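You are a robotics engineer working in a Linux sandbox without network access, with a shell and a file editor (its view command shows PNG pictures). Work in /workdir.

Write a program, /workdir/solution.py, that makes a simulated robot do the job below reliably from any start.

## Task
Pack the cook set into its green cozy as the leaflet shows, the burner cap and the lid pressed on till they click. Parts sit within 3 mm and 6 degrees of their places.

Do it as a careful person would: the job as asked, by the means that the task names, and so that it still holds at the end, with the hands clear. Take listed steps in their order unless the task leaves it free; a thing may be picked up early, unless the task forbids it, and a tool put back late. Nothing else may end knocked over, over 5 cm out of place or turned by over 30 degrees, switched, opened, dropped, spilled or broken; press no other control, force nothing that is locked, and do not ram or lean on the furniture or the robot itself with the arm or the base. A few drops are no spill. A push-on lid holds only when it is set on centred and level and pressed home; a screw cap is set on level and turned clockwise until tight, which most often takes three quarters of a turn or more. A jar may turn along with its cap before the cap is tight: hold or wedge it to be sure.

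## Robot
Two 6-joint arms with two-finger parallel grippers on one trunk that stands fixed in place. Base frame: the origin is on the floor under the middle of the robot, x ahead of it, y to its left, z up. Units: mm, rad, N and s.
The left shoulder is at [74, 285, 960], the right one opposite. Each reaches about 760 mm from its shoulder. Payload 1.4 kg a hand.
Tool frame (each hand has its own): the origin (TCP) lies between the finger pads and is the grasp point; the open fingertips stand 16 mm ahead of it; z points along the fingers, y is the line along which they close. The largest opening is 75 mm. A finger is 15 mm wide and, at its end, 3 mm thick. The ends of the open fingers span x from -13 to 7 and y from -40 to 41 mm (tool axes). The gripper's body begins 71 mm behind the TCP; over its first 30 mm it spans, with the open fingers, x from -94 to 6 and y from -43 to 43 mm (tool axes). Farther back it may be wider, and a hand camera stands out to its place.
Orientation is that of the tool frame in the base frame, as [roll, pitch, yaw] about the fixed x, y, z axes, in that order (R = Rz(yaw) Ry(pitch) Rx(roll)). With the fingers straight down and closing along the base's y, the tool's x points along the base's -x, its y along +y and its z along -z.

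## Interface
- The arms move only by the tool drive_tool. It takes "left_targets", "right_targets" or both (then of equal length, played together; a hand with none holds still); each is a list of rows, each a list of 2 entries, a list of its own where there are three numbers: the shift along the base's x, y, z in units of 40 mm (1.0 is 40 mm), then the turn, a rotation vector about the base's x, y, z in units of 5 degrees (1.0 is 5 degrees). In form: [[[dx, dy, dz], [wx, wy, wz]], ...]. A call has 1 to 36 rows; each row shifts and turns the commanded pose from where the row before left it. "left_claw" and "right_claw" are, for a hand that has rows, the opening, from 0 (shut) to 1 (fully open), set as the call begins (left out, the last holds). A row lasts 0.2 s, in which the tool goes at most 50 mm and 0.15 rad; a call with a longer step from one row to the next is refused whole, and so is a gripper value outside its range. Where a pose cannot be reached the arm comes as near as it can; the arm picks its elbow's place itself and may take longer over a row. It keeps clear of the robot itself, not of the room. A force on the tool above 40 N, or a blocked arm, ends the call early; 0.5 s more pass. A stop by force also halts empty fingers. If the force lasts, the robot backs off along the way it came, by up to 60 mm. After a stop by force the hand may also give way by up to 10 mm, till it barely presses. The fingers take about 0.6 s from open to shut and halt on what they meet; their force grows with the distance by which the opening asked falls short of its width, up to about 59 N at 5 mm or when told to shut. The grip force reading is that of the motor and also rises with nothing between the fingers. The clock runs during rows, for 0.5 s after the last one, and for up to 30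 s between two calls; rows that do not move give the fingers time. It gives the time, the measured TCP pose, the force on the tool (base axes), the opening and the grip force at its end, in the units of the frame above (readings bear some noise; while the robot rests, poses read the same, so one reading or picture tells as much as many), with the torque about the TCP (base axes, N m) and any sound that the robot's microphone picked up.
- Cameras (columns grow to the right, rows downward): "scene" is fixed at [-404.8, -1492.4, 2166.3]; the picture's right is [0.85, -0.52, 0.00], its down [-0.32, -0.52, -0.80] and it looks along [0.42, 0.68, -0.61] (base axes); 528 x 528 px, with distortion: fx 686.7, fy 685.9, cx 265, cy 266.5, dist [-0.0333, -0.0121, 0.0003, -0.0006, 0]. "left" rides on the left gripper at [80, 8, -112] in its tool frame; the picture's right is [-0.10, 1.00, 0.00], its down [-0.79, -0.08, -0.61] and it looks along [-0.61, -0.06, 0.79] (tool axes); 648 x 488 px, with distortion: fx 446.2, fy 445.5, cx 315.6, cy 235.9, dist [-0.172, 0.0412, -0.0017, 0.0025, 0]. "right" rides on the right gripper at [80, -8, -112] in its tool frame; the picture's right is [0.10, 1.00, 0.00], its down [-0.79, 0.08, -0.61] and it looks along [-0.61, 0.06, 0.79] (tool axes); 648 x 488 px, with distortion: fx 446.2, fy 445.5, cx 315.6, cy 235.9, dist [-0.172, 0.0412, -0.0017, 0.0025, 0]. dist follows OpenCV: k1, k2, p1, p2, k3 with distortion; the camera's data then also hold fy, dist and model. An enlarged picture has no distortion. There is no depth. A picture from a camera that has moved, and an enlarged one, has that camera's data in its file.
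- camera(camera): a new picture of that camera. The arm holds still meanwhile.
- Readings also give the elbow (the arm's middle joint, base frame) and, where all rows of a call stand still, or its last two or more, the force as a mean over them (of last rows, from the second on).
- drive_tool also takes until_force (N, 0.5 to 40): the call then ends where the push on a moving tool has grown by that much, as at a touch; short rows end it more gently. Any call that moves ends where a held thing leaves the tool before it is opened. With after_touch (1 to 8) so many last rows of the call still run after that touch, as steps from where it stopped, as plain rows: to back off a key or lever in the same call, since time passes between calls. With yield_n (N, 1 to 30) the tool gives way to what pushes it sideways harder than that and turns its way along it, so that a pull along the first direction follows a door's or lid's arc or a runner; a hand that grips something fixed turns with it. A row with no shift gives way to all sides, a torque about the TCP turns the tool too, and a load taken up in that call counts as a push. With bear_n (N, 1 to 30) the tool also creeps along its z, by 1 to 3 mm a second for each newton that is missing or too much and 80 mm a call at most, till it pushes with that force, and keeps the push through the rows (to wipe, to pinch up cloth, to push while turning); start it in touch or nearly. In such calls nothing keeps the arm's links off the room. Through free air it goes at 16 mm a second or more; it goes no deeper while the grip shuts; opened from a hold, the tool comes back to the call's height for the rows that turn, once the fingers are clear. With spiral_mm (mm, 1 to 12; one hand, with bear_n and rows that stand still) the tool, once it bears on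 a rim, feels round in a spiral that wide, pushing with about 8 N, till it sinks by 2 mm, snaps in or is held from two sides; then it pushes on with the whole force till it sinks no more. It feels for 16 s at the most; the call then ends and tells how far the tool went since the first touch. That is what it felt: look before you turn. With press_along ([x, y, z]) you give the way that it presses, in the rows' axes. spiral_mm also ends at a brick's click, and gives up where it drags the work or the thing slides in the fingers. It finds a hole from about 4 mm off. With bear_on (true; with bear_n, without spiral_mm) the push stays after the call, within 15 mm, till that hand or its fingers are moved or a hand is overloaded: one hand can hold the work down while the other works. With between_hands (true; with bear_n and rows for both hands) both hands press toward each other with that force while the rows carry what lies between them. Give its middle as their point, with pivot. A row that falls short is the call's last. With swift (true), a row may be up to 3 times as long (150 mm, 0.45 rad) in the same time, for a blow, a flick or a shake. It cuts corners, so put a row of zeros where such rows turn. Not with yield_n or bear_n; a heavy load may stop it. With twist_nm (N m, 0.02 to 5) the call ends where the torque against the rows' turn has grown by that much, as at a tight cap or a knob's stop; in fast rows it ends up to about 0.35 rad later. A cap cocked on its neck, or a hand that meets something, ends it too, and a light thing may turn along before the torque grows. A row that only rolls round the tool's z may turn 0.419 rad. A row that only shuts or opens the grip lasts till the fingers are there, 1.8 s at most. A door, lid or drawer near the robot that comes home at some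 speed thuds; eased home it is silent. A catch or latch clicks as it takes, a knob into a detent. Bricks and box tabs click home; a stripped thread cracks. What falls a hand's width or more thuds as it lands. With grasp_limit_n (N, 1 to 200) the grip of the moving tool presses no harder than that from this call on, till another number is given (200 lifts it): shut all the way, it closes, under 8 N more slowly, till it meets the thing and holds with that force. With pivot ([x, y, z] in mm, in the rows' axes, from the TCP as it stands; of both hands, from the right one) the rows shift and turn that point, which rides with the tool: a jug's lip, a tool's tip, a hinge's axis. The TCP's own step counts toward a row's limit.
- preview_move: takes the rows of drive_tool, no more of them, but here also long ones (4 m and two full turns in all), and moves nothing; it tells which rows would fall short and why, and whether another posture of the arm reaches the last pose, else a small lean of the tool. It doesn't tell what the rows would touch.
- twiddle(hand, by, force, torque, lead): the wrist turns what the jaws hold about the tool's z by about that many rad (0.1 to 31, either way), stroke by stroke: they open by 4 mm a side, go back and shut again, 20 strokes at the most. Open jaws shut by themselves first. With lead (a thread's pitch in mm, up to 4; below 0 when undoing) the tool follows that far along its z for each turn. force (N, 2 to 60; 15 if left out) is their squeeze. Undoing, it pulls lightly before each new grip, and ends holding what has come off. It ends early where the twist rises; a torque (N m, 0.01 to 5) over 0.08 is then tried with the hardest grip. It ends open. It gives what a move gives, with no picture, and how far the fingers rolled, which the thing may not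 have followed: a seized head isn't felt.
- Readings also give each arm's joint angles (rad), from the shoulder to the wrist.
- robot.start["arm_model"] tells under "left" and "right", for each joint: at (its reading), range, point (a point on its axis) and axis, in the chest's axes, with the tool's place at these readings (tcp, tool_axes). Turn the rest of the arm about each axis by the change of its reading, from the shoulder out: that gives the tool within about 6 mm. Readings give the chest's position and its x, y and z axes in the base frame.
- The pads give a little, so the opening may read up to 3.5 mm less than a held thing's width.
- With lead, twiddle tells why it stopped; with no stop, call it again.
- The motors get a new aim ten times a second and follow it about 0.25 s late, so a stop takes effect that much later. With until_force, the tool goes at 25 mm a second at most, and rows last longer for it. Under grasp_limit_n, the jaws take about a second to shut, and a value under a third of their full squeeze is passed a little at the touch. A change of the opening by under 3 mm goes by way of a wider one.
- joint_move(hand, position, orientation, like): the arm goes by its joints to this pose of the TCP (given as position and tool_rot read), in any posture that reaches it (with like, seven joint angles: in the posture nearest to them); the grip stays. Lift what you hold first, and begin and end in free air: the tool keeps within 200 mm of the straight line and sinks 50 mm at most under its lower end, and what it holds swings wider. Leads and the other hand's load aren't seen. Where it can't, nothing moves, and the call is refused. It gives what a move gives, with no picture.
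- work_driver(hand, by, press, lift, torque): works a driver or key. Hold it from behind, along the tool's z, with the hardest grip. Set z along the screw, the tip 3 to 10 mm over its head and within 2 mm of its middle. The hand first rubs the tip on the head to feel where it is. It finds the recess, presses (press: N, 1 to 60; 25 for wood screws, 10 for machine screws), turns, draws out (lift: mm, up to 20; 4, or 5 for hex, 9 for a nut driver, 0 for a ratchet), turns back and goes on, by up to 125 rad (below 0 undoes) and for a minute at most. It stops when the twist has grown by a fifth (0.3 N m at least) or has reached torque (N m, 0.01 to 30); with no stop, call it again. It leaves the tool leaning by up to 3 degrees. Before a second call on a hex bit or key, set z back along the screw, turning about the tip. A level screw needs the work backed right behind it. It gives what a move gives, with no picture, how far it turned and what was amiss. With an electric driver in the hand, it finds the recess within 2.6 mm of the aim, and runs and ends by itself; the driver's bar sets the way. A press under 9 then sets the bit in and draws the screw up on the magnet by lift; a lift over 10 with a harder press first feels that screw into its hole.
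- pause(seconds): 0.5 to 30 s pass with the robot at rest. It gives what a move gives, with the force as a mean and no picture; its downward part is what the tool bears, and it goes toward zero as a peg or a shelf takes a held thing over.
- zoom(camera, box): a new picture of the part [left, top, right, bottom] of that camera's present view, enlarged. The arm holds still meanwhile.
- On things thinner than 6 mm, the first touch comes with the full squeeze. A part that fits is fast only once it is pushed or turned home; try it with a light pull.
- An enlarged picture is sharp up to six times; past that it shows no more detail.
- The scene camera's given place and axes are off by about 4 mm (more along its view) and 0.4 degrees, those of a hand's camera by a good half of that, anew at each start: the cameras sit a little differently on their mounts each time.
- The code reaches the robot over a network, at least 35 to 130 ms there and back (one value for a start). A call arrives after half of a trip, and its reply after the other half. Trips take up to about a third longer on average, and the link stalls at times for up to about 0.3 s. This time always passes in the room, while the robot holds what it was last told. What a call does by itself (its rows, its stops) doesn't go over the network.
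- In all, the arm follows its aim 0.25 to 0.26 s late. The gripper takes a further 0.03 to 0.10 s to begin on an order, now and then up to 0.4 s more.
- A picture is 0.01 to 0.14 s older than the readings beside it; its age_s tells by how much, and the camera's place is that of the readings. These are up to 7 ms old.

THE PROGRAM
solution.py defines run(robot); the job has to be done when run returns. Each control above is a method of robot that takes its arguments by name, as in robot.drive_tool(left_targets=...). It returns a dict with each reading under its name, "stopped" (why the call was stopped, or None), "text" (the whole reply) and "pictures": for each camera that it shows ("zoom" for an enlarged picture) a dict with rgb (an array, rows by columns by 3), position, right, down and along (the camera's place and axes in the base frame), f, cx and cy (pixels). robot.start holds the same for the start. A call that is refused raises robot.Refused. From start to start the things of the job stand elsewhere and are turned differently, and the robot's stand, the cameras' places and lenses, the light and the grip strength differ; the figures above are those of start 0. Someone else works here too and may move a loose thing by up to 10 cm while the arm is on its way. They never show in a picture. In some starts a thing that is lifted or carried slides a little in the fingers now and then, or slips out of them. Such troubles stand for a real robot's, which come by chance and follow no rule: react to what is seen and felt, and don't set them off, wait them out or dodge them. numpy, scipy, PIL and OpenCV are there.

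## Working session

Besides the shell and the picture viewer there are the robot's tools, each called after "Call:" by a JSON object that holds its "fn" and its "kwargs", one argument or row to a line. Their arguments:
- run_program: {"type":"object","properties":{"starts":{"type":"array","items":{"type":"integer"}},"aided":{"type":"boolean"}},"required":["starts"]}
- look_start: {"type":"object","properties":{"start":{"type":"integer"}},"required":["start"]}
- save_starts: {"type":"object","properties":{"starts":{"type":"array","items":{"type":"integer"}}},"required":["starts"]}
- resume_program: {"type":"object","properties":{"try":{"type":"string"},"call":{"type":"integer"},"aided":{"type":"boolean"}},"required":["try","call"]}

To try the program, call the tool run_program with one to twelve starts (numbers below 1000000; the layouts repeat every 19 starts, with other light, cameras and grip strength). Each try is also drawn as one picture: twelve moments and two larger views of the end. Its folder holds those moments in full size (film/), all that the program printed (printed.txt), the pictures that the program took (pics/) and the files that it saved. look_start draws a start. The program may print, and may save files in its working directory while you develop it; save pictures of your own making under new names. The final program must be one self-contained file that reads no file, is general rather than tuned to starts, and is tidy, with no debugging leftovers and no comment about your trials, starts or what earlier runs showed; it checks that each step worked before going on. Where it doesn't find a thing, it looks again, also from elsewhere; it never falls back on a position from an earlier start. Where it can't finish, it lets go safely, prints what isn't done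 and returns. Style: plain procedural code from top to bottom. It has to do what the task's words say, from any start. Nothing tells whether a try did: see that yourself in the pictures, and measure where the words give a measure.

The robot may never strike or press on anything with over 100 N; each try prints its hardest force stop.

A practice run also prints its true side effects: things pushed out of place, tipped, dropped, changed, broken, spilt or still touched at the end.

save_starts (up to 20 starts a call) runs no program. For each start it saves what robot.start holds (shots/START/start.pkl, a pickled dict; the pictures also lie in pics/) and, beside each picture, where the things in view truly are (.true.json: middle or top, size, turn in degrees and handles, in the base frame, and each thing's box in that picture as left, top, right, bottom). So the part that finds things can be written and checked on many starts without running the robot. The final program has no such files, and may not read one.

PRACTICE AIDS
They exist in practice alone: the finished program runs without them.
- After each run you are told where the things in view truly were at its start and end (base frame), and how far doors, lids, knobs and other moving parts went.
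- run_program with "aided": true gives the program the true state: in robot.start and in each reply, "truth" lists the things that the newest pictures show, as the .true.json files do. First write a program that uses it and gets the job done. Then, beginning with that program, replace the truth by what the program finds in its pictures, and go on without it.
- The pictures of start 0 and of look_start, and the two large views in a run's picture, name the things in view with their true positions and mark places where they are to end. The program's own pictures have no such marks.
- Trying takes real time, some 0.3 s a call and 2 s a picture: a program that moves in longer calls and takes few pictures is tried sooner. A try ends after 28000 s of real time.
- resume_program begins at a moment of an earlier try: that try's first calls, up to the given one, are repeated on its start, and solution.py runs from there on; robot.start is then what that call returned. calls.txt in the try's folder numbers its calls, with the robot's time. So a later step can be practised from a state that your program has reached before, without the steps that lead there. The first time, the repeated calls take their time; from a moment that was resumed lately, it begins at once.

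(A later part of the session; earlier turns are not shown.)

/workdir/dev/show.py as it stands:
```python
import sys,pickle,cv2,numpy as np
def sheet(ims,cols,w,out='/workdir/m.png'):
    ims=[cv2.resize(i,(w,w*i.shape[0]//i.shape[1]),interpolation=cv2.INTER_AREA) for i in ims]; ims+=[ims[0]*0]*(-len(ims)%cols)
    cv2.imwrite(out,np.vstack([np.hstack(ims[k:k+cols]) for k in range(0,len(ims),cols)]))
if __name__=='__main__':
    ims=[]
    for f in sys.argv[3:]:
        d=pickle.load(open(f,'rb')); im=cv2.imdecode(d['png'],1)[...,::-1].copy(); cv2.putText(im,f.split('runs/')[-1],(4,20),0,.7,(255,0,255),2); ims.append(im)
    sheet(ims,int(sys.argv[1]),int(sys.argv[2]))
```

```bash
cd /workdir && cat src/b_plan.py src/c_move.py
```

```text
# ---------------------------------------------------------------- planning

def ring_distance(name, points):
    r, z, distance = np.hypot(points[..., 0], points[..., 1]), points[..., 2], np.inf
    for inner, outer, height in RINGS[name]:
        across = np.maximum(inner - r, r - outer) if inner else r - outer
        along = np.maximum(-z, z - height)
        distance = np.minimum(distance, np.hypot(np.maximum(across, 0), np.maximum(along, 0))
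                              + np.minimum(np.maximum(across, along), 0))
    return distance


def off_board(points):
    """How far points lie outside the board's outline (below zero: inside)."""
    local = apply(inverse(world['board']), points)
    return np.maximum(np.abs(local[..., 0]) - BOARD[0] / 2, np.abs(local[..., 1]) - BOARD[1] / 2)


def ground(points):
    """Height of the board or the table under points."""
    return world['top'] - BOARD[2] * (off_board(points) > 0)


def clearance(points, skip=()):
    """Least distance from each set of points, shape (..., n, 3), to the table and what stands on it."""
    flat = points.reshape(-1, 3)
    above = flat[:, 2] - world['top']
    distance = np.minimum(above + BOARD[2], np.maximum(above, off_board(flat))) * 2.5
    distance = np.minimum(distance, WORK_AREA - np.abs(flat[:, 1] - world['board'][1, 3]))
    if 'leaflet' in world:
        x, y, z = apply(inverse(world['leaflet']), flat).T
        face = (LEAFLET[0] * z - LEAFLET[2] * x) / np.hypot(LEAFLET[0], LEAFLET[2])
        distance = np.minimum(distance, np.maximum(face, np.abs(y) - LEAFLET[1] / 2))
    low = np.flatnonzero(above < 130)
    x, y = flat[low, 0], flat[low, 1]
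    for name, T in world['parts'].items():
        if name not in skip:
            centre, reach = middle(name, T), RADIUS[name] + 50
            near = low[(np.abs(x - centre[0]) < reach) & (np.abs(y - centre[1]) < reach)]
            distance[near] = np.minimum(distance[near], ring_distance(name, apply(inverse(T), flat[near])))
    return distance.reshape(points.shape[:-1]).min(-1)


def joint_margin(hand, poses):
    q = joints_for(hand, poses) - arms[hand]['calibration'][:6]
    return np.minimum(q - JOINT_MIN, JOINT_MAX - q).min(-1)


def rate_poses(hand, poses, width, lift, least, ample, skip=()):
    """Cost of tool poses: it grows near joint limits and obstacles, and is infinite where they don't do."""
    flat = poses.reshape(-1, 4, 4)
    cost = np.full(len(flat), np.inf)
    parked = PARKING['left' if hand == 'right' else 'right'][:3, 3]
    apart = np.linalg.norm((apply(flat, -TOOL) - parked)[:, :2], axis=1) > 190
    index = np.flatnonzero((flat[:, 2, 2] < -0.63) & apart)
    margin = np.minimum(joint_margin(hand, flat[index]), joint_margin(hand, raised(flat[index], lift)))
    index, margin = index[margin > 0.07], margin[margin > 0.07]
    points = hand_points(width)
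    for start in range(0, len(index), 300):
        chunk = slice(start, start + 300)
        room = clearance(apply(flat[index[chunk]], points), skip)
        tight = 4 * np.clip((ample - room) / (ample - least), 0, 1) ** 2 + 0.3 * np.clip(1 - room / (3 * ample), 0, 1)
        strained = 3 * np.clip((0.3 - margin[chunk]) / 0.23, 0, 1) ** 2 + 0.5 * np.clip(1 - margin[chunk], 0, 1)
        cost[index[chunk]] = np.where(room > least, tight + strained, np.inf)
    return cost.reshape(poses.shape[:-2])


def pick_opening(width):
    return min(width + 18, FULL_OPENING)


def release_opening(width):
    return width + 6


def grasp_table(name):
    """Tool poses in the part's frame by grip, lean and heading, and each one's own cost."""
    leans = np.radians(np.arange(-180, 180, 5) if name in SMALL else np.arange(-20, 60, 5))
    headings = about('z', np.radians(np.arange(0, 360, 10)))
    poses, costs = [], []
    for width, height, offset, cost in GRIPS[name]:
        leaning = shift([0, offset, height]) @ about('y', np.pi - leans) @ shift(-PINCH)
        room = ring_distance(name, apply(leaning, hand_points(width + 4))).min(-1)
        awkward = np.minimum(np.abs(leans - np.radians(5)), 1.5) ** 2 + 2 * (name == 'cap') * (leans < 0)
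        poses.append(headings @ leaning[:, None])
        costs.append(np.where((room > 1.5) | (offset != 0), cost + 1.5 * awkward, np.inf))
    return np.array(poses), np.array(costs)[:, :, None]


def rate_place(name, T, table, seated=False):
    """Cost of holding the part at pose T, by hand, grip, lean and heading."""
    cost = np.empty((len(SIDE),) + table.shape[:3], np.float32)
    for h, hand in enumerate(SIDE):
        for g, (width, *_) in enumerate(GRIPS[name]):
            if seated:
                cost[h, g] = rate_poses(hand, T @ table[g], release_opening(width), 80, 1.5, 7, [name])
            else:
                cost[h, g] = rate_poses(hand, T @ table[g], pick_opening(width), 45, 2.5, 12, [name])
    return cost


def free_spots(name):
    """Places on the board where the part can be set down for a change of grip."""
    reach = max(RADIUS[name], HEIGHT[name] / 2)
    grid = np.stack(np.meshgrid(np.arange(-120, 121, 15), np.arange(-345, 346, 15), [0]), -1).reshape(-1, 3)
    points = apply(world['board'], grid)
    points[:, 2] = world['top']
    room = 2 * (-off_board(points) - reach)
    for other, T in world['parts'].items():
        if other != name:
            gap = np.linalg.norm((points - middle(other, T))[:, :2], axis=1)
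            room = np.minimum(room, gap - reach - max(RADIUS[other], HEIGHT[other] / 2))
    spots = []
    for i in np.argsort(-room):
        if room[i] > 10 and all(np.linalg.norm(points[i] - spot) > 55 for spot in spots):
            spots.append(points[i])
    return spots


def plan_carry(name, goal):
    """The next carry of the part toward its seat: hand, grip, tool pose in the part's frame, where the part
    is to go and whether that is the seat. None if there is no way."""
    table, own = grasp_table(name)
    start = world['parts'][name]
    turns_freely = name != 'caddy'

    def by_grasp(cost):
        return cost.min(-1, keepdims=True) if turns_freely else cost

    pick = rate_place(name, start, table) + own
    places, costs = [goal], [rate_place(name, goal, table, seated=True)]
    onward = [0.0]
    if (by_grasp(pick) + by_grasp(costs[0])).min() > REGRASP_COST:
        spots = free_spots(name)
        for spot in spots:
            cost = rate_place(name, shift(spot), table)
            for k in [0] if turns_freely else range(0, 36, 2):
                places.append(shift(spot) @ about('z', np.radians(10 * k)))
                costs.append(np.roll(cost, -k, -1))
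        if tilt(start) > 45 and name in SMALL:
            lying = shift(UP * RADIUS[name]) @ about('y', np.pi / 2) @ shift(-UP * HEIGHT[name] / 2)
            for spot in spots[:6]:
                for angle in np.radians(np.arange(0, 360, 45)):
                    places.append(shift(spot) @ about('z', angle) @ lying)
                    costs.append(rate_place(name, places[-1], table) + 0.5)
        reduced = np.array([by_grasp(cost) for cost in costs])
        onward = np.r_[0, np.full(len(places) - 1, np.inf)]
        for _ in range(3):
            to_go = (reduced + onward[:, None, None, None, None]).min(0)
            onward[1:] = REGRASP_COST + (reduced[1:] + own + to_go).min((1, 2, 3, 4))
    totals = [by_grasp(pick) + by_grasp(cost) + rest for cost, rest in zip(costs, onward)]
    best = int(np.argmin([total.min() for total in totals]))
    if np.isinf(totals[best].min()):
        return None
    h, g, lean, k = np.unravel_index(totals[best].argmin(), totals[best].shape)
    k_pick, k_put = (pick[h, g, lean].argmin(), costs[best][h, g, lean].argmin()) if turns_freely else (k, k)
    return {'hand': list(SIDE)[h], 'width': GRIPS[name][g][0], 'grasp': table[g, lean, k_pick],
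            'place': places[best] @ about('z', np.radians(10 * (k_put - k_pick))), 'seat': best == 0,
            'info': 'g%d lean %d cost %.1f (pick %.1f put %.1f)' % (g, (lean * 5 - (180 if name in SMALL else 20)), totals[best].min(), pick[h, g, lean, k_pick], costs[best][h, g, lean, k_put]),  #dev
            }


def seat_pose(name):
    parent, place, _ = SEAT[name]
    T = world['parts'][parent]
    if name == 'caddy':
        T = shift(T[:3, 3]) @ about('z', heading(world['board']) - np.pi / 2)
    return level(T) @ shift(place)


# ---------------------------------------------------------------- moving

def take_readings(reply):
    for hand, arm in arms.items():
        arm['read'] = shift(reply[hand + '_position'])
        arm['read'][:3, :3] = Rotation.from_euler('xyz', reply[hand + '_tool_rot']).as_matrix()
        arm['width'] = reply[hand + '_width']


def tool_pose(hand):
    return true_pose(hand, joints_for(hand, arms[hand]['read']))


def as_read(hand, T):
    """The pose that the readings show when the tool truly is at T."""
    return forward(hand, readings_for(hand, T))


def drive(robot, hand, poses, opening=None, **options):
    """Commands poses, as the readings count them, one to a row."""
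    arm = arms[hand]
    if opening is not None:
        options[hand + '_claw'] = float(np.clip(opening / FULL_OPENING, 0, 1))
    for start in range(0, len(poses), 36):
        rows = []
        for T in poses[start:start + 36]:
            step, spin = T[:3, 3] - arm['command'][:3, 3], turn_between(arm['command'], T)
            rows.append([(step / 40).tolist(), (np.degrees(spin) / 5).tolist()])
            arm['command'] = T
        reply = robot.drive_tool(**{hand + '_targets': rows}, **options)
        take_readings(reply)
        arm['heard'] += str(reply.get('heard', ''))
        note_reply(hand, reply)  #dev
        if reply['stopped'] or 'out of reach' in reply['text']:
            arm['command'] = arm['read']
            break
    return reply


def line(A, B, step=30.0):
    """Rows from pose A to pose B."""
    move, spin = B[:3, 3] - A[:3, 3], turn_between(A, B)
    count = int(np.ceil(max(np.linalg.norm(move) / step, np.linalg.norm(spin) * 300 / step, 1)))
    return [shift(A[:3, 3] + s * move) @ turn(s * spin) @ shift(-A[:3, 3]) @ A for s in np.arange(1, count + 1) / count]


def paced(poses):
    """Rows picked from a dense path so that the tool starts and stops gently."""
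    lengths = [max(np.linalg.norm(B[:3, 3] - A[:3, 3]), 320 * np.linalg.norm(turn_between(A, B)))
               for A, B in zip(poses, poses[1:])]
    along, rows, last = np.r_[0, np.cumsum(lengths)], [], 0.0
    for T, s in zip(poses[1:-1], along[1:-1]):
        if s - last > min(34, 8 + 0.7 * last, 4 + 0.8 * (along[-1] - s)):
            rows.append(T)
            last = s
    return rows + [poses[-1]]


def load_points(hand):
    """Points on the part that the hand holds, in the tool frame."""
    if not arms[hand]['holds']:
        return np.zeros((0, 3))
    name, held = arms[hand]['holds']
    angles = np.linspace(0, 2 * np.pi, 24, endpoint=False)
    return apply(held, [(outer * np.cos(a), outer * np.sin(a), z)
                        for _, outer, height in RINGS[name] for z in (0, height) for a in angles])


def route(hand, goal, width):
    """A dense path of joint angles to the goal: up as far as is needed, across by the joints, and down."""
    start = true_pose(hand, joints_for(hand, arms[hand]['command']))
    points = np.vstack([hand_points(width)[::2], load_points(hand)])
    best = None
    for height in world['top'] + np.array([0, 70, 100, 130, 160, 190, 220]):
        upright = [readings_for(hand, np.array([T] + line(T, raised(T, max(height - T[2, 3], 0)), 5))) for T in (start, goal)]
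        legs = [leg.clip(JOINT_MIN + 0.01, JOINT_MAX - 0.01) for leg in upright]
        count = int(np.abs(legs[0][-1] - legs[1][-1]).dot([800, 500, 400, 320, 320, 320]) / 6) + 2
        across = np.linspace(legs[0][-1], legs[1][-1], count)
        path = np.vstack([legs[0], across, legs[1][::-1]])
        swept = apply(true_pose(hand, across[::2]), points)
        room = min(clearance(swept).min(), swept[..., 2].min() - world['top'] - 50)
        if best is None or room > best[0] + 1:
            best = room, path
        if room > 18:
            break
    note('route', hand, 'room %.0f' % best[0]) if best[0] < 12 else None  #dev
    return best[1]


def travel(robot, hand, goal, opening=None):
    """Takes the tool to a pose, clear of everything. Tells whether it got there."""
    arm = arms[hand]
    for other in SIDE:
        if other != hand and not arms[other]['parked'] and goal is not PARKING[hand]:
            park(robot, other)
    arm['parked'] = False
    start = arm['command']
    path = forward(hand, route(hand, goal, max(arm['width'], opening or 0)))
    reply = drive(robot, hand, paced(path) + [path[-1]], opening)
    if reply['stopped']:
        passed = np.linalg.norm((path - arm['read'])[:, :3, 3], axis=1).argmin()
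        drive(robot, hand, line(arm['command'], path[passed]) + paced([*path[passed::-1], start]))
    return not reply['stopped'] and np.linalg.norm((arm['read'] - path[-1])[:3, 3]) < 25


def park(robot, hand):
    travel(robot, hand, PARKING[hand])
    arms[hand]['parked'] = True


def aim_for(hand, goal, push=0.0):
    """The pose to command for the tool to come to rest at the goal, or to push straight down there (N)."""
    q = readings_for(hand, goal)
    return forward(hand, q + arms[hand]['droop'] + joint_torques(hand, q, PINCH, -push * UP) / STIFFNESS)


def glide(robot, hand, goal, step, push=0.0):
    """Goes straight to a pose close by. A slight tremble, which dies away there, keeps the joints from sticking."""
    aim = aim_for(hand, goal, push)
    rows = joints_for(hand, np.array(line(arms[hand]['command'], aim, step) + [aim] * 8))
    swing = np.r_[np.full(len(rows) - 8, 0.9), np.linspace(0.9, 0.3, 7), 0] * (-1) ** np.arange(len(rows))
    return drive(robot, hand, list(forward(hand, rows + np.outer(swing, TREMBLE))))


def learn_droop(hand, goal):
    """Learns from the tool's rest near the goal by how much the joints droop there. Tells whether it is close."""
    arm = arms[hand]
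    miss = (as_read(hand, goal) - arm['read'])[:3, 3]
    close = np.linalg.norm(miss * [1, 1, 0.6]) < 2.2
    error = readings_for(hand, goal) - joints_for(hand, arm['read'])
    arm['droop'] = np.clip(arm['droop'] + (0.4 if close else 0.8) * error, -0.05, 0.05)
    note('  settle', miss, 'droop', arm['droop'] * 1000)  #dev
    return close


def settle(robot, hand, goal):
    """Glides to a pose in free air, again if it comes to rest off it."""
    for _ in range(3):
        glide(robot, hand, goal, 6)
        if learn_droop(hand, goal):
            break


def set_fingers(robot, hand, opening, **options):
    return drive(robot, hand, [arms[hand]['command']] * 5, opening, **options)
```

```bash
cd /workdir && cat src/d_see.py src/e_fit.py
```

```text
# ---------------------------------------------------------------- pictures

def project(pic, points):
    """Pixels of points given in the camera's frame."""
    depth = np.maximum(points[..., 2], 1)
    x, y = (points[..., 0] / depth).clip(-1.3, 1.3), (points[..., 1] / depth).clip(-1.3, 1.3)
    k1, k2, p1, p2, _ = pic['dist']
    r2 = x * x + y * y
    radial = 1 + k1 * r2 + k2 * r2 * r2
    return np.stack([pic['cx'] + pic['f'] * (x * radial + 2 * p1 * x * y + p2 * (r2 + 2 * x * x)),
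                     pic['cy'] + pic['fy'] * (y * radial + p1 * (r2 + 2 * y * y) + 2 * p2 * x * y)], -1)


def camera_pose(pic):
    return true_pose(pic['hand'], pic['joints']) @ arms[pic['hand']]['camera']


def on_plane(pic, pixels, height):
    """Where the rays through pixels meet a level plane."""
    matrix = np.array([[pic['f'], 0, pic['cx']], [0, pic['fy'], pic['cy']], [0, 0, 1]])
    xy = cv2.undistortPointsIter(np.array(pixels, float).reshape(-1, 1, 2), matrix, pic['dist'], None, None, (3, 10, 1e-3))
    C = camera_pose(pic)
    rays = np.c_[xy[:, 0], np.ones(len(xy))] @ C[:3, :3].T
    return C[:3, 3] + rays * ((height - C[2, 3]) / np.minimum(rays[:, 2], -0.01))[:, None]


def sample(image, pixels):
    """The image's values at pixels; zero outside it."""
    u, v = np.round(pixels[..., 0]).astype(int), np.round(pixels[..., 1]).astype(int)
    rows, columns = image.shape
    return image[v.clip(0, rows - 1), u.clip(0, columns - 1)] * ((u > 1) & (u < columns - 2) & (v > 1) & (v < rows - 2))


def hand_mask(pic, margin):
    """The pixels that the camera's own hand covers."""
    mask = np.zeros(pic['rgb'].shape[:2], np.uint8)
    pieces = [box_points((-94, -44, -101), (8, 44, -62), 200)]
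    for side in (1, -1):
        sections = finger_sections(pic['width'], side)
        pieces += [np.vstack(pair) for pair in zip(sections, sections[1:])]
    for piece in pieces:
        corners = (piece[:, None] + margin * np.r_[np.eye(3), -np.eye(3)]).reshape(-1, 3)
        seen = apply(inverse(arms[pic['hand']]['camera']), corners)
        hull = cv2.convexHull((seen[:, :2] / np.maximum(seen[:, 2:], 5)).astype(np.float32))[:, 0]
        outline = np.linspace(hull, np.roll(hull, -1, 0), 8, axis=1).reshape(-1, 2)
        cv2.fillPoly(mask, [np.round(project(pic, np.c_[outline, np.ones(len(outline))])).astype(np.int32)], 1)
    return mask > 0


def given_pose(picture):
    T = shift(picture['position'])
    T[:3, :3] = Rotation.from_matrix(np.c_[picture['right'], picture['down'], picture['along']]).as_matrix()
    return T


def photo(robot, hand, centre=None, radius=0):
    """A new picture of a hand's camera: the whole view, or the part round a ball, enlarged.
    The camera's place that comes with it tells the tool's pose more steadily than the readings do."""
    arm = arms[hand]
    if centre is None:
        reply = robot.camera(camera=hand)
    else:
        seen = apply(inverse(tool_pose(hand) @ arm['camera']), centre)
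        size = np.array(arm['lens']['rgb'].shape[1::-1], float)
        half = size / 2 * np.clip(2 * arm['lens']['f'] * radius / max(seen[2], 50) / size[1], 0.2, 0.98)
        pixel = np.clip(project(arm['lens'], seen), half, size - half)
        reply = robot.zoom(camera=hand, box=[int(v) for v in np.r_[pixel - half, pixel + half]])
    picture = reply['pictures'][hand if centre is None else 'zoom']
    arm['mounts'].append((inverse(arm['read']) @ given_pose(picture))[:3, 3])
    arm['mount'][:3, 3] = np.mean(arm['mounts'], 0)
    arm['read'] = given_pose(picture) @ inverse(arm['mount'])
    pic = {'rgb': np.asarray(picture['rgb'], np.uint8), 'f': picture['f'], 'fy': picture.get('fy', picture['f']),
           'cx': picture['cx'], 'cy': picture['cy'], 'dist': np.array(picture.get('dist', np.zeros(5)), float),
           'hand': hand, 'joints': joints_for(hand, arm['read']), 'width': arm['width']}
    note_photo(pic, reply)  #dev
    return pic


def view_pose(hand, target, distance, slant=25, facing=None):
    """A tool pose from which the camera sees the target above the fingers, about so far off and so many
    degrees from the vertical; with facing, looking in that direction of the compass. Also its cost."""
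    distances, leans, headings = np.meshgrid(distance * np.array([0.85, 1, 1.2, 1.5]),
                                             np.radians(np.arange(-30, 41, 10)), np.radians(np.arange(0, 360, 15)))
    attitude = about('z', headings) @ about('y', np.pi - leans)
    camera = attitude @ arms[hand]['camera']
    ray = camera[..., :3, :3] @ unit(np.array([0, -0.21, 1]))
    poses = shift(target - ray * distances[..., None] - camera[..., :3, 3]) @ attitude
    cost = rate_poses(hand, poses, FULL_OPENING, 0, 25, 45) + 6 * np.abs(np.log(distances / distance))
    cost += ((np.degrees(np.arccos(-ray[..., 2])) - slant) / 12) ** 2 + np.maximum(230 - poses[..., 0, 3], 0) / 10
    if facing is None:
        cost += 0.5 * np.abs(joints_for(hand, poses)[..., 5])
    else:
        cost += 5 * (1 - np.cos(headings - facing))
    best = np.unravel_index(cost.argmin(), cost.shape)
    return poses[best], cost[best]


def look_at(robot, hands, target, distance, slant=25, facing=None):
    """Points the camera of the best placed of these hands at the target. Gives that hand, or None."""
    views = {hand: view_pose(hand, np.asarray(target, float), distance, slant, facing) for hand in hands}
    hand = min(hands, key=lambda h: views[h][1] + 1.5 * arms[h]['parked'])
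    if np.isinf(views[hand][1]):
        return None
    travel(robot, hand, views[hand][0], FULL_OPENING)
    drive(robot, hand, [arms[hand]['command']])
    return hand


# ---------------------------------------------------------------- fitting a shape to a picture

def tones(pic):
    """Adds to a picture a sharp and a blurred copy, its colour classes and the pixels free of the hand."""
    if 'free' not in pic:
        lifted = pic['rgb'].astype(np.float32) + 20
        pic['sharp'], pic['blurred'] = cv2.GaussianBlur(lifted, (0, 0), 0.8), cv2.GaussianBlur(lifted, (0, 0), 2.2)
        pic['free'] = ~hand_mask(pic, arms[pic['hand']]['mask margin'])
        a, b, light = chroma(pic, arms[pic['hand']]['cast'])
        grey = (np.abs(a - 0.02) < 0.16) & (b > -0.2) & (b < 0.22)
        red = (a > 0.4) & (b < 0.1 + 0.2 * a)
        pic['colour'] = {
            'green': (a < -0.15) & (b > 0.15), 'blue': (a < -0.08) & (a + b < -0.35) & (b < -0.15),
            'cool': (a < 0.08) & (b < 0.1),
            'orange': (a > 0.38 + 0.25 * b) & (b > 0.1 + 0.2 * a), 'gold': (b > 0.5) & (a > 0) & (a < 0.38 + 0.25 * b),
            'brown': (a > 0.08 + 0.6 * b) & (a > 0.2) & (a < 0.7) & (b > 0.1), 'red': red, 'grey': grey,
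            'pale': red | (np.abs(a - 0.04) < 0.16) & (np.abs(b - 0.05) < 0.25) & (light > np.median(light) - 0.45),
            'dark': (np.abs(a) < 0.3) & (np.abs(b) < 0.45) & (light < np.median(light[pic['free']]) - 0.45),
            'wood': (np.abs(a - 0.19) < 0.12) & (np.abs(b - 0.33) < 0.15)}
    return pic


def chroma(pic, cast):
    """Red over green, green over blue and brightness, as logarithms."""
    red, green, blue = np.log(cv2.GaussianBlur(pic['rgb'], (0, 0), 0.8).astype(np.float32) + 6).transpose(2, 0, 1)
    return red - green - cast[0], green - blue - cast[1], (red + green + blue) / 3


def hidden(shape, points, eye):
    """Which points the shape hides from the eye; all in the shape's frame."""
    result = np.zeros(len(points), bool)
    dx, dy, dz = unit(eye - points).T + 1e-9
    for cx, cy, profile in shape:
        x, y, z = (points - [cx, cy, 0]).T
        for (r0, z0), (r1, z1) in zip(profile, profile[1:]):
            if abs(z1 - z0) < 0.25:
                t = (z0 - z) / dz
                r = np.hypot(x + t * dx, y + t * dy)
                result |= (t > 0.9) & (r > min(r0, r1)) & (r < max(r0, r1))
                continue
            slope = (r1 - r0) / (z1 - z0)
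            r = r0 + slope * (z - z0)
            a, b, c = dx * dx + dy * dy - (slope * dz) ** 2, x * dx + y * dy - r * slope * dz, x * x + y * y - r * r
            square = b * b - a * c
            for t in (-b + np.sqrt(np.abs(square)) * [[1], [-1]]) / (a + 1e-12):
                height = z + t * dz
                result |= (square > 1e-4) & (t > 0.7) & (height > min(z0, z1)) & (height < max(z0, z1))
    return result


def in_sight(pic, shape, T, points, others):
    """Which points of the shape at T the picture shows: not behind itself, the other shapes or the hand."""
    C, placed = camera_pose(pic), apply(T, points)
    index = np.flatnonzero(sample(tones(pic)['free'], project(pic, apply(inverse(C), placed))))
    for body, pose in [(shape, T), *others]:
        local = inverse(pose)
        index = index[~hidden(body, apply(local, placed[index]), apply(local, C[:3, 3]))]
    return index


def edges(shape, eye, step):
    """Points on the shape's circles and on its outline as the eye sees it, with their tangents."""
    points, tangents = [], []
    for cx, cy, profile in shape:
        for r, z in profile:
            if r > 0:
                a = np.linspace(0, 2 * np.pi, int(max(16, 2 * np.pi * r / step)), endpoint=False)
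                points.append(np.c_[cx + r * np.cos(a), cy + r * np.sin(a), 0 * a + z])
                tangents.append(np.c_[-np.sin(a), np.cos(a), 0 * a])
        away, bearing = np.hypot(eye[0] - cx, eye[1] - cy), np.arctan2(eye[1] - cy, eye[0] - cx)
        for (r0, z0), (r1, z1) in zip(profile, profile[1:]):
            cosine = (r0 + (r1 - r0) / (z1 - z0) * (eye[2] - z0)) / away if z1 - z0 > 2 else 1
            for a in bearing + np.arccos(cosine) * np.array([1, -1]) if abs(cosine) < 1 else []:
                ends = np.array([(cx + r * np.cos(a), cy + r * np.sin(a), z) for r, z in ((r0, z0), (r1, z1))])
                count = int(max(2, (z1 - z0) / step))
                points.append(np.linspace(*ends, 2 * count + 1)[1::2])
                tangents.append(np.tile(unit(ends[1] - ends[0]), (count, 1)))
    return np.vstack(points), np.vstack(tangents)


def scale_at(pic, point):
    """Pixels to the mm."""
    return pic['f'] / np.linalg.norm(camera_pose(pic)[:3, 3] - point)


def visible_edges(pic, shape, T, others):
    """The edge points in sight, their tangents, and their length in mm. Of the black cap only the outline shows."""
    step = max(5 / scale_at(pic, T[:3, 3]), shape[0][2][1][0] / 40, 0.8)
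    eye = apply(inverse(T), camera_pose(pic)[:3, 3])
    points, tangents = edges(shape, eye, step)
    index = in_sight(pic, shape, T, points, others)
    if shape is SHAPE['cap']:
        index = index[~hidden(shape, points[index], 2 * points[index] - eye)]
    return points[index], tangents[index], len(index) * step


def match_edges(pic, points, tangents, sigma):
    """For edge points in the camera's frame: their pixels and normals, how far along the normal the
    picture's edge lies, and how sure that is. Edges count less the more sigmas they lie off."""
    pixels = project(pic, points)
    along = unit(project(pic, points + 0.1 * tangents) - pixels)
    normals = np.c_[-along[:, 1], along[:, 0]]
    image, step = (pic['blurred'], 1.5) if sigma > 4.5 else (pic['sharp'], 0.5)
    count = int((3 * sigma + 2) / step)
    offsets = step * np.arange(-count, count + 1)
    lines = (pixels[:, None] + normals[:, None] * offsets[:, None]).astype(np.float32)
    values = cv2.remap(image, lines[..., 0], lines[..., 1], cv2.INTER_LINEAR, borderMode=cv2.BORDER_REPLICATE)
    slope = values[:, 2:] - values[:, :-2]
    contrast = np.linalg.norm(slope, axis=2)
    before, peak, after = contrast[:, :-2], contrast[:, 1:-1], contrast[:, 2:]
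    is_peak = (peak >= before) & (peak > after)
    at = is_peak * (offsets[2:-2] + step / 2 * (before - after) / np.minimum(before - 2 * peak + after, -1e-9))
    strength = np.linalg.norm(slope[:, 1:-1] / values[:, 2:-2], axis=2)
    weight = is_peak * np.minimum(strength, 0.08) ** 2 * np.exp(-0.5 * (at / sigma) ** 2)
    total = weight.sum(1)
    return pixels, normals, (weight * at).sum(1) / (total + 1e-12), total / (total + 0.02 ** 2)


def fit(pic, shape, guess, spread, sigmas, others=(), axes=np.eye(3)):
    """Moves a shape from the guess till its edges lie on the picture's. Spread tells how far off the guess
    may be along the three axes (mm) and about them (degrees). Sigmas go from coarse to fine."""
    to_camera, T = inverse(camera_pose(pic)), guess
    pivot = UP * max(z for _, z in shape[0][2]) / 2
    frame = np.kron(np.eye(2), axes)
    prior = frame @ np.diag(np.r_[spread[:3], np.radians(spread[3:])] ** -2.0) @ frame.T
    for sigma in sigmas:
        points, tangents, _ = visible_edges(pic, shape, T, others)
        if len(points) < 8:
            break
        for _ in range(3):
            centre, placed = apply(T, pivot), apply(T, points)
            pixels, normals, offsets, weights = match_edges(
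                pic, apply(to_camera, placed), tangents @ (to_camera @ T)[:3, :3].T, sigma)
            pull = np.stack([((project(pic, apply(to_camera, placed + 0.01 * axis)) - pixels) * normals).sum(1) * 100
                             for axis in np.eye(3)], 1)
            jacobian = np.c_[pull, np.cross(placed - centre, pull)]
            noise = np.hypot(0.6 * sigma, 0.15 * scale_at(pic, centre))
            weights = weights * min(1, 120 / (weights.sum() + 1e-9)) / noise ** 2
            strayed = np.r_[centre - apply(guess, pivot), turn_between(guess, T)]
            change = np.linalg.solve(jacobian.T @ (jacobian * weights[:, None]) + prior,
                                     jacobian.T @ (weights * offsets) - prior @ strayed)
            T = shift(centre + change[:3]) @ turn(change[3:]) @ shift(-centre) @ T
    return T


def narrowing(pic, T, off):
    """Sigmas for a guess that may be so many mm off."""
    start = np.clip(off * scale_at(pic, T[:3, 3]), 1.5, 24)
    return list(np.geomspace(start, 1, int(np.log(start) / np.log(1.6)) + 2)) + [1]


def edge_score(pic, shape, T, others=(), sigma=1.0):
    """The share of the shape's visible edges that the picture shows, and their length in mm."""
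    points, tangents, length = visible_edges(pic, shape, T, others)
    if len(points) < 8:
        return 0.0, 0.0
    seen = inverse(camera_pose(pic)) @ T
    _, _, offsets, weights = match_edges(pic, apply(seen, points), tangents @ seen[:3, :3].T, sigma)
    return float((weights * np.exp(-0.5 * (offsets / sigma) ** 2)).mean()), length


def surface(name):
    """Points spread over a part's surface."""
    points, step = [], RADIUS[name] / 7
    for cx, cy, profile in SHAPE[name]:
        for (r0, z0), (r1, z1) in zip(profile, profile[1:]):
            length = np.hypot(r1 - r0, z1 - z0)
            k = np.arange(int(np.pi * (r0 + r1) * length / step ** 2) if length > 2 else 0)
            s, a = 0.1 + 0.8 * (k + 0.5) / max(len(k), 1), 2.4 * k
            points.append(np.c_[cx + (r0 + s * (r1 - r0)) * np.cos(a), cy + (r0 + s * (r1 - r0)) * np.sin(a), z0 + s * (z1 - z0)])
    return np.vstack(points)


def colour_score(pic, name, T, others=()):
    """How well the picture shows the part's colours at T, and not all round it."""
    to_camera, points = inverse(camera_pose(pic)), surface(name)
    points = points[in_sight(pic, SHAPE[name], T, points, others)]
    pixels, shares = project(pic, apply(to_camera @ T, points)), []
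    for colour, low, high in PAINT[name]:
        section = (points[:, 2] >= low) & (points[:, 2] <= high)
        if section.sum() > 2:
            shares.append(sample(pic['colour'][colour], pixels[section]).mean())
    if not shares:
        return 0.0
    spilt = 0.0
    if name in SMALL:
        outline = project(pic, apply(to_camera @ T, edges(SHAPE[name], UP * 500 + 1, 3)[0]))
        hull = cv2.convexHull(outline.astype(np.float32))[:, 0]
        ring = np.linspace(hull, np.roll(hull, -1, 0), 3, endpoint=False).reshape(-1, 2)
        ring += unit(ring - outline.mean(0)) * (2 + 2.5 * scale_at(pic, T[:3, 3]))
        spilt = sample(pic['colour'][PAINT[name][0][0]] & pic['free'], ring).mean()
    return float(np.sqrt(np.mean(shares) * min(shares)) * (1 - spilt))


def mouth_score(pic, T):
    """How well the measure's end that faces the camera agrees with T: its mouth is darker than its rim."""
    seen = inverse(camera_pose(pic)) @ T
    mouth = inverse(seen)[2, 3] > HEIGHT['measure'] / 2
    angles = np.linspace(0, 2 * np.pi, 36)
    rim, inside = (sample(tones(pic)['sharp'][..., 2], project(pic, apply(seen, np.c_[
        r * np.cos(angles), r * np.sin(angles), 0 * angles + mouth * HEIGHT['measure']]))) for r in (12.4, 9.5))
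    step = np.median(np.log((rim + 1) / (inside + 1)))
    note('   mouth', mouth, step, 'view %.0f' % np.degrees(np.arccos(abs(unit(inverse(seen)[:3, 3])[2])))) if DEV.get('mouth') else None  #dev
    return 1 - 0.3 * abs(np.clip(step / 0.2, 0, 1) - mouth)


def likeness(pic, name, T, others=()):
    """From 0 to 1: how surely the picture shows the part at T."""
    score, length = edge_score(pic, SHAPE[name], T, others)
    score *= colour_score(pic, name, T, others) * min(1, length / (5 * RADIUS[name]))
    return score * mouth_score(pic, T) if name == 'measure' else score
```

```bash
cd /workdir && cat src/f_find.py src/z_dev.py dev/v.py; ls runs | tail -20
```

```text
# ---------------------------------------------------------------- finding things

def circle_votes(pic, radius, height, count):
    """Likely middles of a level circle at this height: each edge pixel votes one radius to either side."""
    image = np.log(tones(pic)['blurred' if scale_at(pic, on_plane(pic, [[324, 150]], height)[0]) > 2.5 else 'sharp'])
    gx, gy = cv2.Sobel(image, -1, 1, 0), cv2.Sobel(image, -1, 0, 1)
    strongest = np.argmax(gx * gx + gy * gy, 2)[..., None]
    gx, gy = (np.take_along_axis(g, strongest, 2)[..., 0] for g in (gx, gy))
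    v, u = np.nonzero(cv2.Canny((gx * 1000).astype(np.int16), (gy * 1000).astype(np.int16), 70, 140, L2gradient=True) * pic['free'])
    if len(u) == 0:
        return []
    pixels = np.c_[u, v].astype(float)
    points = on_plane(pic, pixels, height)[:, :2]
    along = unit(on_plane(pic, pixels + unit(np.c_[-gy[v, u], gx[v, u]]), height)[:, :2] - points)
    across = radius * np.c_[-along[:, 1], along[:, 0]]
    centres = np.r_[points + across, points - across]
    weights = np.tile(np.linalg.norm(np.c_[points, np.full(len(u), height)] - camera_pose(pic)[:3, 3], axis=1), 2)
    votes, xs, ys = np.histogram2d(*centres.T, bins=[np.arange(150, 851, 2), np.arange(-700, 701, 2)], weights=weights)
    votes = cv2.GaussianBlur(votes, (0, 0), 1.5) - cv2.GaussianBlur(votes, (0, 0), 6)
    i, j = np.nonzero((votes == cv2.dilate(votes, np.ones((9, 9)))) & (votes > 0))
    return [np.array([xs[i[k]] + 1, ys[j[k]] + 1, height]) for k in np.argsort(-votes[i, j])[:count]]


def blobs(pic, colour, radius):
    """Pixels at the middles of the patches of a colour that are about as large as a disc of this radius."""
    mask = cv2.morphologyEx((tones(pic)['colour'][colour] & pic['free']).astype(np.uint8), cv2.MORPH_OPEN, np.ones((3, 3)))
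    _, _, stats, centres = cv2.connectedComponentsWithStats(mask)
    found = []
    for area, pixel in sorted(zip(stats[1:, 4], centres[1:].tolist()), reverse=True):
        point = on_plane(pic, [pixel], world['top'] + 20)[0]
        if 0.2 < area / (np.pi * (radius * scale_at(pic, point)) ** 2) < 5 and in_work_area(point):
            found.append(pixel)
    return found[:5]


def in_work_area(point):
    if 'leaflet' in world:
        x, y, _ = apply(inverse(world['leaflet']), point)
        if x > 30 and abs(y) < LEAFLET[1] / 2 - 10:
            return False
    return 170 < point[0] < 830 and abs(point[1] - world['board'][1, 3]) < WORK_AREA


def guesses(pic, name):
    """Poses at which the picture may show the part, a list for each likely spot."""
    spots = []
    if name not in SMALL or name == 'cap':
        radius, height = {'cozy': (75, 36), 'pot': (70, 65), 'caddy': (65.5, 2), 'lid': (71.5, 6), 'cap': (22, 9)}[name]
        for centre in circle_votes(pic, radius, world['top'] + height, 8):
            if in_work_area(centre):
                headings = np.arange(0, 360, 8) if name == 'caddy' else [0]
                spots.append([shift(centre - UP * height) @ about('z', np.radians(a)) for a in headings])
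    if name in SMALL:
        colour, low, high = PAINT[name][0]
        attitudes = [(0, 0)] + [(a, 20) for a in range(0, 360, 45)]
        if name != 'cap':
            attitudes += [(a, b) for a in range(0, 360, 20) for b in (60, 90)] + [(0, 180)]
        for pixel in blobs(pic, colour, 10.5 if name == 'flask' else RADIUS[name]):
            spot = []
            for marked in (21, 40) if name == 'measure' else [(low + high) / 2]:
                for bearing, lean in np.radians(attitudes):
                    rise = RADIUS[name] * np.sin(lean) + max(marked * np.cos(lean), (marked - HEIGHT[name]) * np.cos(lean))
                    floor = ground(on_plane(pic, [pixel], world['top'] + rise)[0])
                    spot.append(shift(on_plane(pic, [pixel], floor + rise)[0])
                                @ about('z', bearing) @ about('y', lean) @ shift(-UP * marked))
            spots.append(spot)
    return spots


def rested(name, T):
    """The nearest pose in which the part stands or lies flat on the board or the table."""
    centre, axis = middle(name, T), T[:3, 2]
    lying = abs(axis[2]) < 0.7
    flat = unit(axis * ([1, 1, 0] if lying else UP))
    centre[2] = ground(centre) + (RADIUS[name] if lying else HEIGHT[name] / 2)
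    spin = np.cross(axis, flat)
    attitude = turn(unit(spin) * np.arcsin(np.linalg.norm(spin))) @ shift(-T[:3, 3]) @ T
    return shift(centre) @ attitude @ shift(-UP * HEIGHT[name] / 2)


def plausibility(name, T):
    """A part that is neither upright nor flat on its side needs the board's edge or the leaflet to lean on."""
    centre, axis = middle(name, T), T[:3, 2]
    flat = rested(name, T)
    if np.linalg.norm(turn_between(T, flat)) < 0.045 and abs(T[2, 3] - flat[2, 3]) < 7:
        return 1.0 if axis[2] > -0.5 else 0.85
    outward = off_board(centre + unit(axis * [1, 1, 0])) - off_board(centre)
    if abs(off_board(centre)) < max(RADIUS[name], HEIGHT[name] / 2) + 8 and (outward > 0.6 or abs(axis[2]) < 0.7):
        return 0.96
    return 0.75


def refine(pic, name, guess, off, others=()):
    """Fits a loose part, both freely and as it would rest. Gives the surer result: how sure, and the pose."""
    slant = 15 if name in SMALL else 5
    T = fit(pic, SHAPE[name], guess, (15, 15, 6, slant, slant, 15), narrowing(pic, guess, off), others)
    flat = fit(pic, SHAPE[name], rested(name, T), (15, 15, 1, 0.3, 0.3, 15), narrowing(pic, guess, 1.5), others)
    return max([(likeness(pic, name, P, others) * plausibility(name, P), P) for P in (T, flat)], key=lambda item: item[0])


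def polish(pic, name, best, others=()):
    """Fits again from poses round the best one, in case that one hangs on a wrong edge."""
    rng = np.random.default_rng(0)
    for _ in range(8):
        centre = middle(name, best[1])
        nudge = shift(centre + rng.normal(0, 1.5, 3)) @ turn(rng.normal(0, 2.5 / RADIUS[name], 3)) @ shift(-centre)
        best = max(best, refine(pic, name, nudge @ best[1], 1.2, others), key=lambda item: item[0])
    return best


def search(pic, name, others=()):
    """How surely the picture shows the part, and the pose at which it does so best."""
    ranked = []
    for spot in guesses(pic, name):
        colours = [colour_score(pic, name, T, others) for T in (spot[:1] if name == 'caddy' else spot)]
        sigma = 2.5 * scale_at(pic, spot[0][:3, 3])
        rated = [(colour * edge_score(pic, SHAPE[name], T, others, sigma)[0] * plausibility(name, T), T)
                 for T, colour in zip(spot, np.resize(colours, len(spot))) if colour > max(0.15, 0.6 * max(colours))]
        ranked += sorted(rated, key=lambda item: -item[0])[:6]
    guessed = [T for _, T in sorted(ranked, key=lambda item: -item[0])[:7]]
    return max([(0.0, None)] + [refine(pic, name, T, 4, others) for T in guessed], key=lambda item: item[0])


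def find_board(pics):
    """The place where a rectangle of the board's size covers the most wood."""
    best = (-np.inf, None)
    grid = np.stack(np.meshgrid(np.arange(100, 850, 3.0), np.arange(-750, 750, 3.0), [world['top']], indexing='ij'), -1)[:, :, 0]
    wood = seen = 0
    for pic in pics:
        pixels = project(pic, apply(inverse(camera_pose(pic)), grid))
        free = sample(tones(pic)['free'], pixels)
        wood, seen = wood + (free & sample(pic['colour']['wood'], pixels)), seen + free
    evidence = ((wood - 0.2 * seen) / np.maximum(seen, 1)).astype(np.float32)
    for angle in np.arange(-10, 10.1, 0.5):
        spin = cv2.getRotationMatrix2D((250, 125), angle, 1)
        cover = cv2.blur(cv2.warpAffine(evidence, spin, evidence.shape[::-1]), (int(BOARD[1] / 3) | 1, int(BOARD[0] / 3) | 1),
                         borderType=cv2.BORDER_CONSTANT)
        if cover.max() > best[0]:
            i, j = np.unravel_index(cover.argmax(), cover.shape)
            column, row = cv2.invertAffineTransform(spin) @ [j, i, 1]
            best = (cover.max(), shift(grid[0, 0] + [3 * row, 3 * column, 0]) @ about('z', -np.radians(angle)))
    return best[1]


def find_leaflet(pics):
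    """The middle of the leaflet's lower edge, behind the board: inside that edge and its sides it is brighter."""
    half, slope = LEAFLET[1] / 2, unit(LEAFLET * [1, 0, 1])
    rim = [(np.array([0, y, 0]), slope) for y in np.linspace(-half, half, 14)]
    rim += [(slope * s + [0, side * half, 0], np.array([0, -side, 0])) for side in (1, -1) for s in np.linspace(15, 150, 6)]
    probes = np.array([[point + 7 * inward, point - 7 * inward] for point, inward in rim]).reshape(-1, 3)
    x, y, angle = np.meshgrid(np.arange(150, 250, 5), np.arange(-160, 161, 6), np.radians(np.arange(-10, 11, 2)))
    poses = (world['board'] @ shift(np.stack([x, y, 0 * x - BOARD[2]], -1)) @ about('z', angle)).reshape(-1, 4, 4)
    score = 0
    for pic in pics:
        pixels = project(pic, apply(inverse(camera_pose(pic)) @ poses, probes))
        light = sample(cv2.GaussianBlur(np.log(tones(pic)['sharp'][..., 2]), (0, 0), 4) * pic['free'], pixels).reshape(len(poses), -1, 2)
        score = score + ((light[..., 0] - light[..., 1]).clip(-0.3, 0.4) * (light > 0).all(-1)).sum(1)
    return poses[score.argmax()] @ shift([-10, 0, 0])


# ---------------------------------------------------------------- calibration

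def find_camera(pic):
    """Corrects the camera's place on its hand by the outline of the open fingers."""
    arm, half = arms[pic['hand']], pic['width'] / 2
    outer = [(6, 3.2, 14.5), (6, 4.4, 8), (6, 5.8, 0), (6, 8.1, -12), (6, 13.1, -24), (6, 18.2, -36)]
    inner = [(-4.4, 0.05, 15), (-13, 0.4, 8), (-21.1, 0.8, 0), (-29.4, 1.3, -10), (-37.9, 1.8, -20), (-46.7, 2.3, -30)]
    pieces = [(np.array(ends) + [0, half, 0]) * [1, side, 1] for side in (1, -1)
              for chain in (outer, inner, *[[(6, 0.6, 16), (6, 2.4, 16)]] * 2) for ends in zip(chain, chain[1:])]
    points = np.vstack([np.linspace(*ends, 6) for ends in pieces])
    tangents = np.vstack([np.tile(unit(ends[1] - ends[0]), (6, 1)) for ends in pieces])
    rotation = inverse(arm['mount'])[:3, :3]
    grey = np.log(tones(pic)['sharp']).mean(2)
    strength = cv2.GaussianBlur(np.hypot(cv2.Sobel(grey, -1, 1, 0), cv2.Sobel(grey, -1, 0, 1)), (0, 0), 1.5)
    offsets = np.stack(np.meshgrid(*[np.arange(-8, 8.1, 0.8)] * 3), -1).reshape(-1, 3)
    seen = apply(inverse(shift(offsets) @ arm['mount']), points[::2])
    offset = offsets[np.sqrt(sample(strength, project(pic, seen))).sum(1).argmax()]
    for sigma in (2, 1.5, 1, 1):
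        pixels, normals, misses, weights = match_edges(
            pic, apply(inverse(arm['mount']), points - offset), tangents @ rotation.T, sigma)

        def residuals(x):
            moved = project(pic, apply(inverse(arm['mount']), points - x)) - pixels
            return np.r_[((moved * normals).sum(1) - misses) * weights, 0.2 * x]

        offset = least_squares(residuals, offset, loss='soft_l1').x
    return offset


def find_cast(pics):
    """A camera's colour cast, from the wood of the board."""
    a, b, light = np.concatenate([np.array(chroma(pic, (0, 0))).reshape(3, -1) for pic in pics], 1)
    wood = (a > 0.03) & (a < 0.33) & (b > 0.17) & (b < 0.48) & (light > np.median(light))
    return np.array([np.median(a[wood]) - 0.17, np.median(b[wood]) - 0.31]) if wood.sum() > 1000 else np.zeros(2)


def add_sighting(pic, T, landmark=None, height=0.0):
    """Keeps a sighting of something that stands level at a height over the board, and on the landmark's spot."""
    world['sightings'].append((pic['hand'], pic['joints'], inverse(camera_pose(pic)) @ T, landmark, height))


def calibrate():
    """Finds the joint errors of both arms, and the board's height, that make all sightings agree."""
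    spread = np.r_[np.radians([0.5, 3, 3, 3, 3, 3]), np.radians([0.01, 0.3, 0.3, 1, 1, 0.5])]
    names = sorted({sighting[3] for sighting in world['sightings']} - {None})
    groups = {hand: [s for s in world['sightings'] if s[0] == hand] for hand in SIDE}

    def poses(x, k, hand):
        joints, seen = np.array([s[1] for s in groups[hand]]), np.array([s[2] for s in groups[hand]])
        return true_pose(hand, joints, x[12 * k:12 * k + 12] * spread) @ arms[hand]['camera'] @ seen

    def residuals(x):
        terms, spots = [x[:24], [(x[24] - world['top']) / 20]], {name: [] for name in names}
        for k, hand in enumerate(SIDE):
            for (_, _, seen, landmark, height), T in zip(groups[hand], poses(x, k, hand) if groups[hand] else []):
                trust = min(1, 300 / seen[2, 3]) ** 2
                terms += [trust * np.degrees(T[:2, 2]) / 0.4, [trust * (T[2, 3] - height - x[24]) / 1.2]]
                if landmark:
                    spots[landmark].append((trust, *T[:2, 3]))
        for spot in map(np.array, spots.values()):
            terms.append(((spot[:, 1:] - np.average(spot[:, 1:], 0, spot[:, 0] ** 2)) * spot[:, :1]).ravel() / 1.5)
        return np.concatenate(terms)

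    start = np.r_[[arms[hand]['calibration'] / spread for hand in SIDE]].ravel()
    x = least_squares(residuals, np.r_[start, world['top']], loss='soft_l1', f_scale=2, max_nfev=15).x
    for k, hand in enumerate(SIDE):
        arms[hand]['calibration'] = x[12 * k:12 * k + 12] * spread
    world['top'] = x[24]
    note('calib', len(world['sightings']), 'top', x[24], 'rms', np.sqrt((residuals(x)[25:] ** 2).mean()), *[np.degrees(a['calibration']) for a in arms.values()])  #dev


# ---- dev
import pickle, time
DEV = {'log': None, 't': 0, 'pics': [], 'truth': {}, 'tries': 3}
NAME={'burner':'brass spirit burner','cap':'black burner cap','measure':'blue fuel measure','match case':'yellow match case','flask':'small fuel flask','cozy':'green pot cozy','pot':'wide camp pot','lid':'wide camp pot lid','caddy':'orange caddy'}
def fmt(x):
    if isinstance(x, np.ndarray): return '[' + ' '.join('%.1f' % v for v in x.ravel()) + ']'
    if isinstance(x, (float, np.floating)): return '%.2f' % x
    return str(x)
def note(*a):
    if DEV.get('stdout'): print(*map(fmt, a)); return
    if DEV['log'] is None: DEV['log'] = open('log.txt', 'w')
    print('%5.0f' % DEV['t'], *map(fmt, a), file=DEV['log'], flush=True)
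def note_truth(reply):
    for t in reply.get('truth') or []: DEV['truth'][t['name']] = t
def note_reply(hand, reply):
    DEV['t'] = reply['t']; note_truth(reply)
    odd = {k: v for k, v in reply.items() if k not in ('t', 'text', 'pictures', 'truth', 'stopped') and not k.startswith(('left_', 'right_', 'chest')) and 'allow a turn' not in k and k != 'stops so far'}
    if odd or reply['stopped']: note('REPLY', hand, reply['stopped'], odd)
def note_photo(pic, reply):
    note_truth(reply); DEV['n'] = pic['n'] = DEV.get('n', 0) + 1
    pic['truth'] = {t['name']: t for t in reply.get('truth') or []}
    import os; os.makedirs('p', exist_ok=True)
    d = {k: v for k, v in pic.items() if k != 'rgb'}; d['png'] = cv2.imencode('.png', pic['rgb'])[1]; d['tag'] = DEV.get('tag')
    d['arms'] = {h: {k: v for k, v in a.items() if k != 'lens'} for h, a in arms.items()}; d['world'] = {k: v for k, v in world.items() if k != 'sightings'}
    pickle.dump(d, open('p/%03d.pkl' % pic['n'], 'wb'))
def load_pic(f, restore=False):
    d = pickle.load(open(f, 'rb')); d['rgb'] = cv2.imdecode(d.pop('png'), 1)
    if restore: arms.update(d['arms']); world.clear(); world.update(d['world'])
    return d
def draw(pic, items, k=1):
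    im = cv2.resize(pic['rgb'][..., ::-1], None, fx=k, fy=k, interpolation=cv2.INTER_CUBIC)
    for shape, T, *o in items:
        X = visible_edges(pic, shape, T, o[0] if o else ())[0]
        for u in project(pic, apply(inverse(camera_pose(pic)) @ T, X)): cv2.circle(im, tuple(int(x) for x in ((u + .5) * k * 4 - 2)), 3, (255, 255, 0), -1, cv2.LINE_AA, 2)
    return im
def versus(name, T, truth=None):
    t = (truth or DEV['truth']).get(NAME[name])
    if not t or T is None: return 'no truth'
    s = fmt(middle(name, T) - t['centre']) + ' tilt %.1f/%d' % (tilt(T), t['tilt'])
    return s + (' yaw %.1f/%d' % (np.degrees(heading(T)), t['yaw']) if name == 'caddy' else '')
def relative(name=None):
    tr = DEV['truth']; c = lambda n: np.array(tr[NAME[n]]['centre'], float)
    if not tr: return ''
    try:
        if name in (None, 'pot'):
            return 'TRUE pot-cozy %s' % fmt((c('pot') - c('cozy'))[:2]) + (' est %s' % fmt((world['parts']['pot'] - world['parts']['cozy'])[:2, 3]) if 'pot' in world['packed'] else '')
        parent, place, _ = SEAT[name]; seat = c(parent) - UP * HEIGHT[parent] / 2 + apply(about('z', np.radians(tr[NAME[parent]]['yaw'])), place)
        return 'TRUE %s t%d' % (fmt(c(name) - UP * HEIGHT[name] / 2 - seat), tr[NAME[name]]['tilt'])
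    except KeyError: return ''
"""python3 dev/v.py run cols width n n n : pictures with the believed poses after they were taken"""
import sys; sys.path.insert(0,'/workdir/dev')
from sol import *
from show import sheet
import glob,os
run=glob.glob('/workdir/runs/'+sys.argv[1])[0]; ims=[]
for n in sys.argv[4:]:
    raw=n.endswith('r'); n=int(n.rstrip('r')); p=load_pic(f'{run}/p/{n:03d}.pkl',True)
    f=f'{run}/p/{n+1:03d}.pkl'; items=[]
    if os.path.exists(f) and not raw:
        holds=arms[p['hand']]['holds']; q=load_pic(f,True); a=arms[p['hand']]
        if not(holds and a['holds']): a['holds']=holds
        items=[(SHAPE[k],T,screens(p,[k],T[:3,3])) for k,T in world['parts'].items() if not(a['holds'] and k==a['holds'][0])]
        if a['holds']: T=true_pose(p['hand'],p['joints'])@a['holds'][1]; items.append((SHAPE[a['holds'][0]],T,screens(p,[a['holds'][0]],T[:3,3])))
    im=draw(p,items); cv2.putText(im,str(n),(4,24),0,.9,(255,0,255),2); ims.append(im)
sheet(ims,int(sys.argv[2]),int(sys.argv[3]))
010_start9
011_start12
011_start15
012_start12
012_start15
013_start15
014_start12
014_start15
015_start12
015_start15
016_start15
017_start12
017_start15
018_start12
018_start15
018_start6
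019_start12
019_start15
020_start12
020_start15
```

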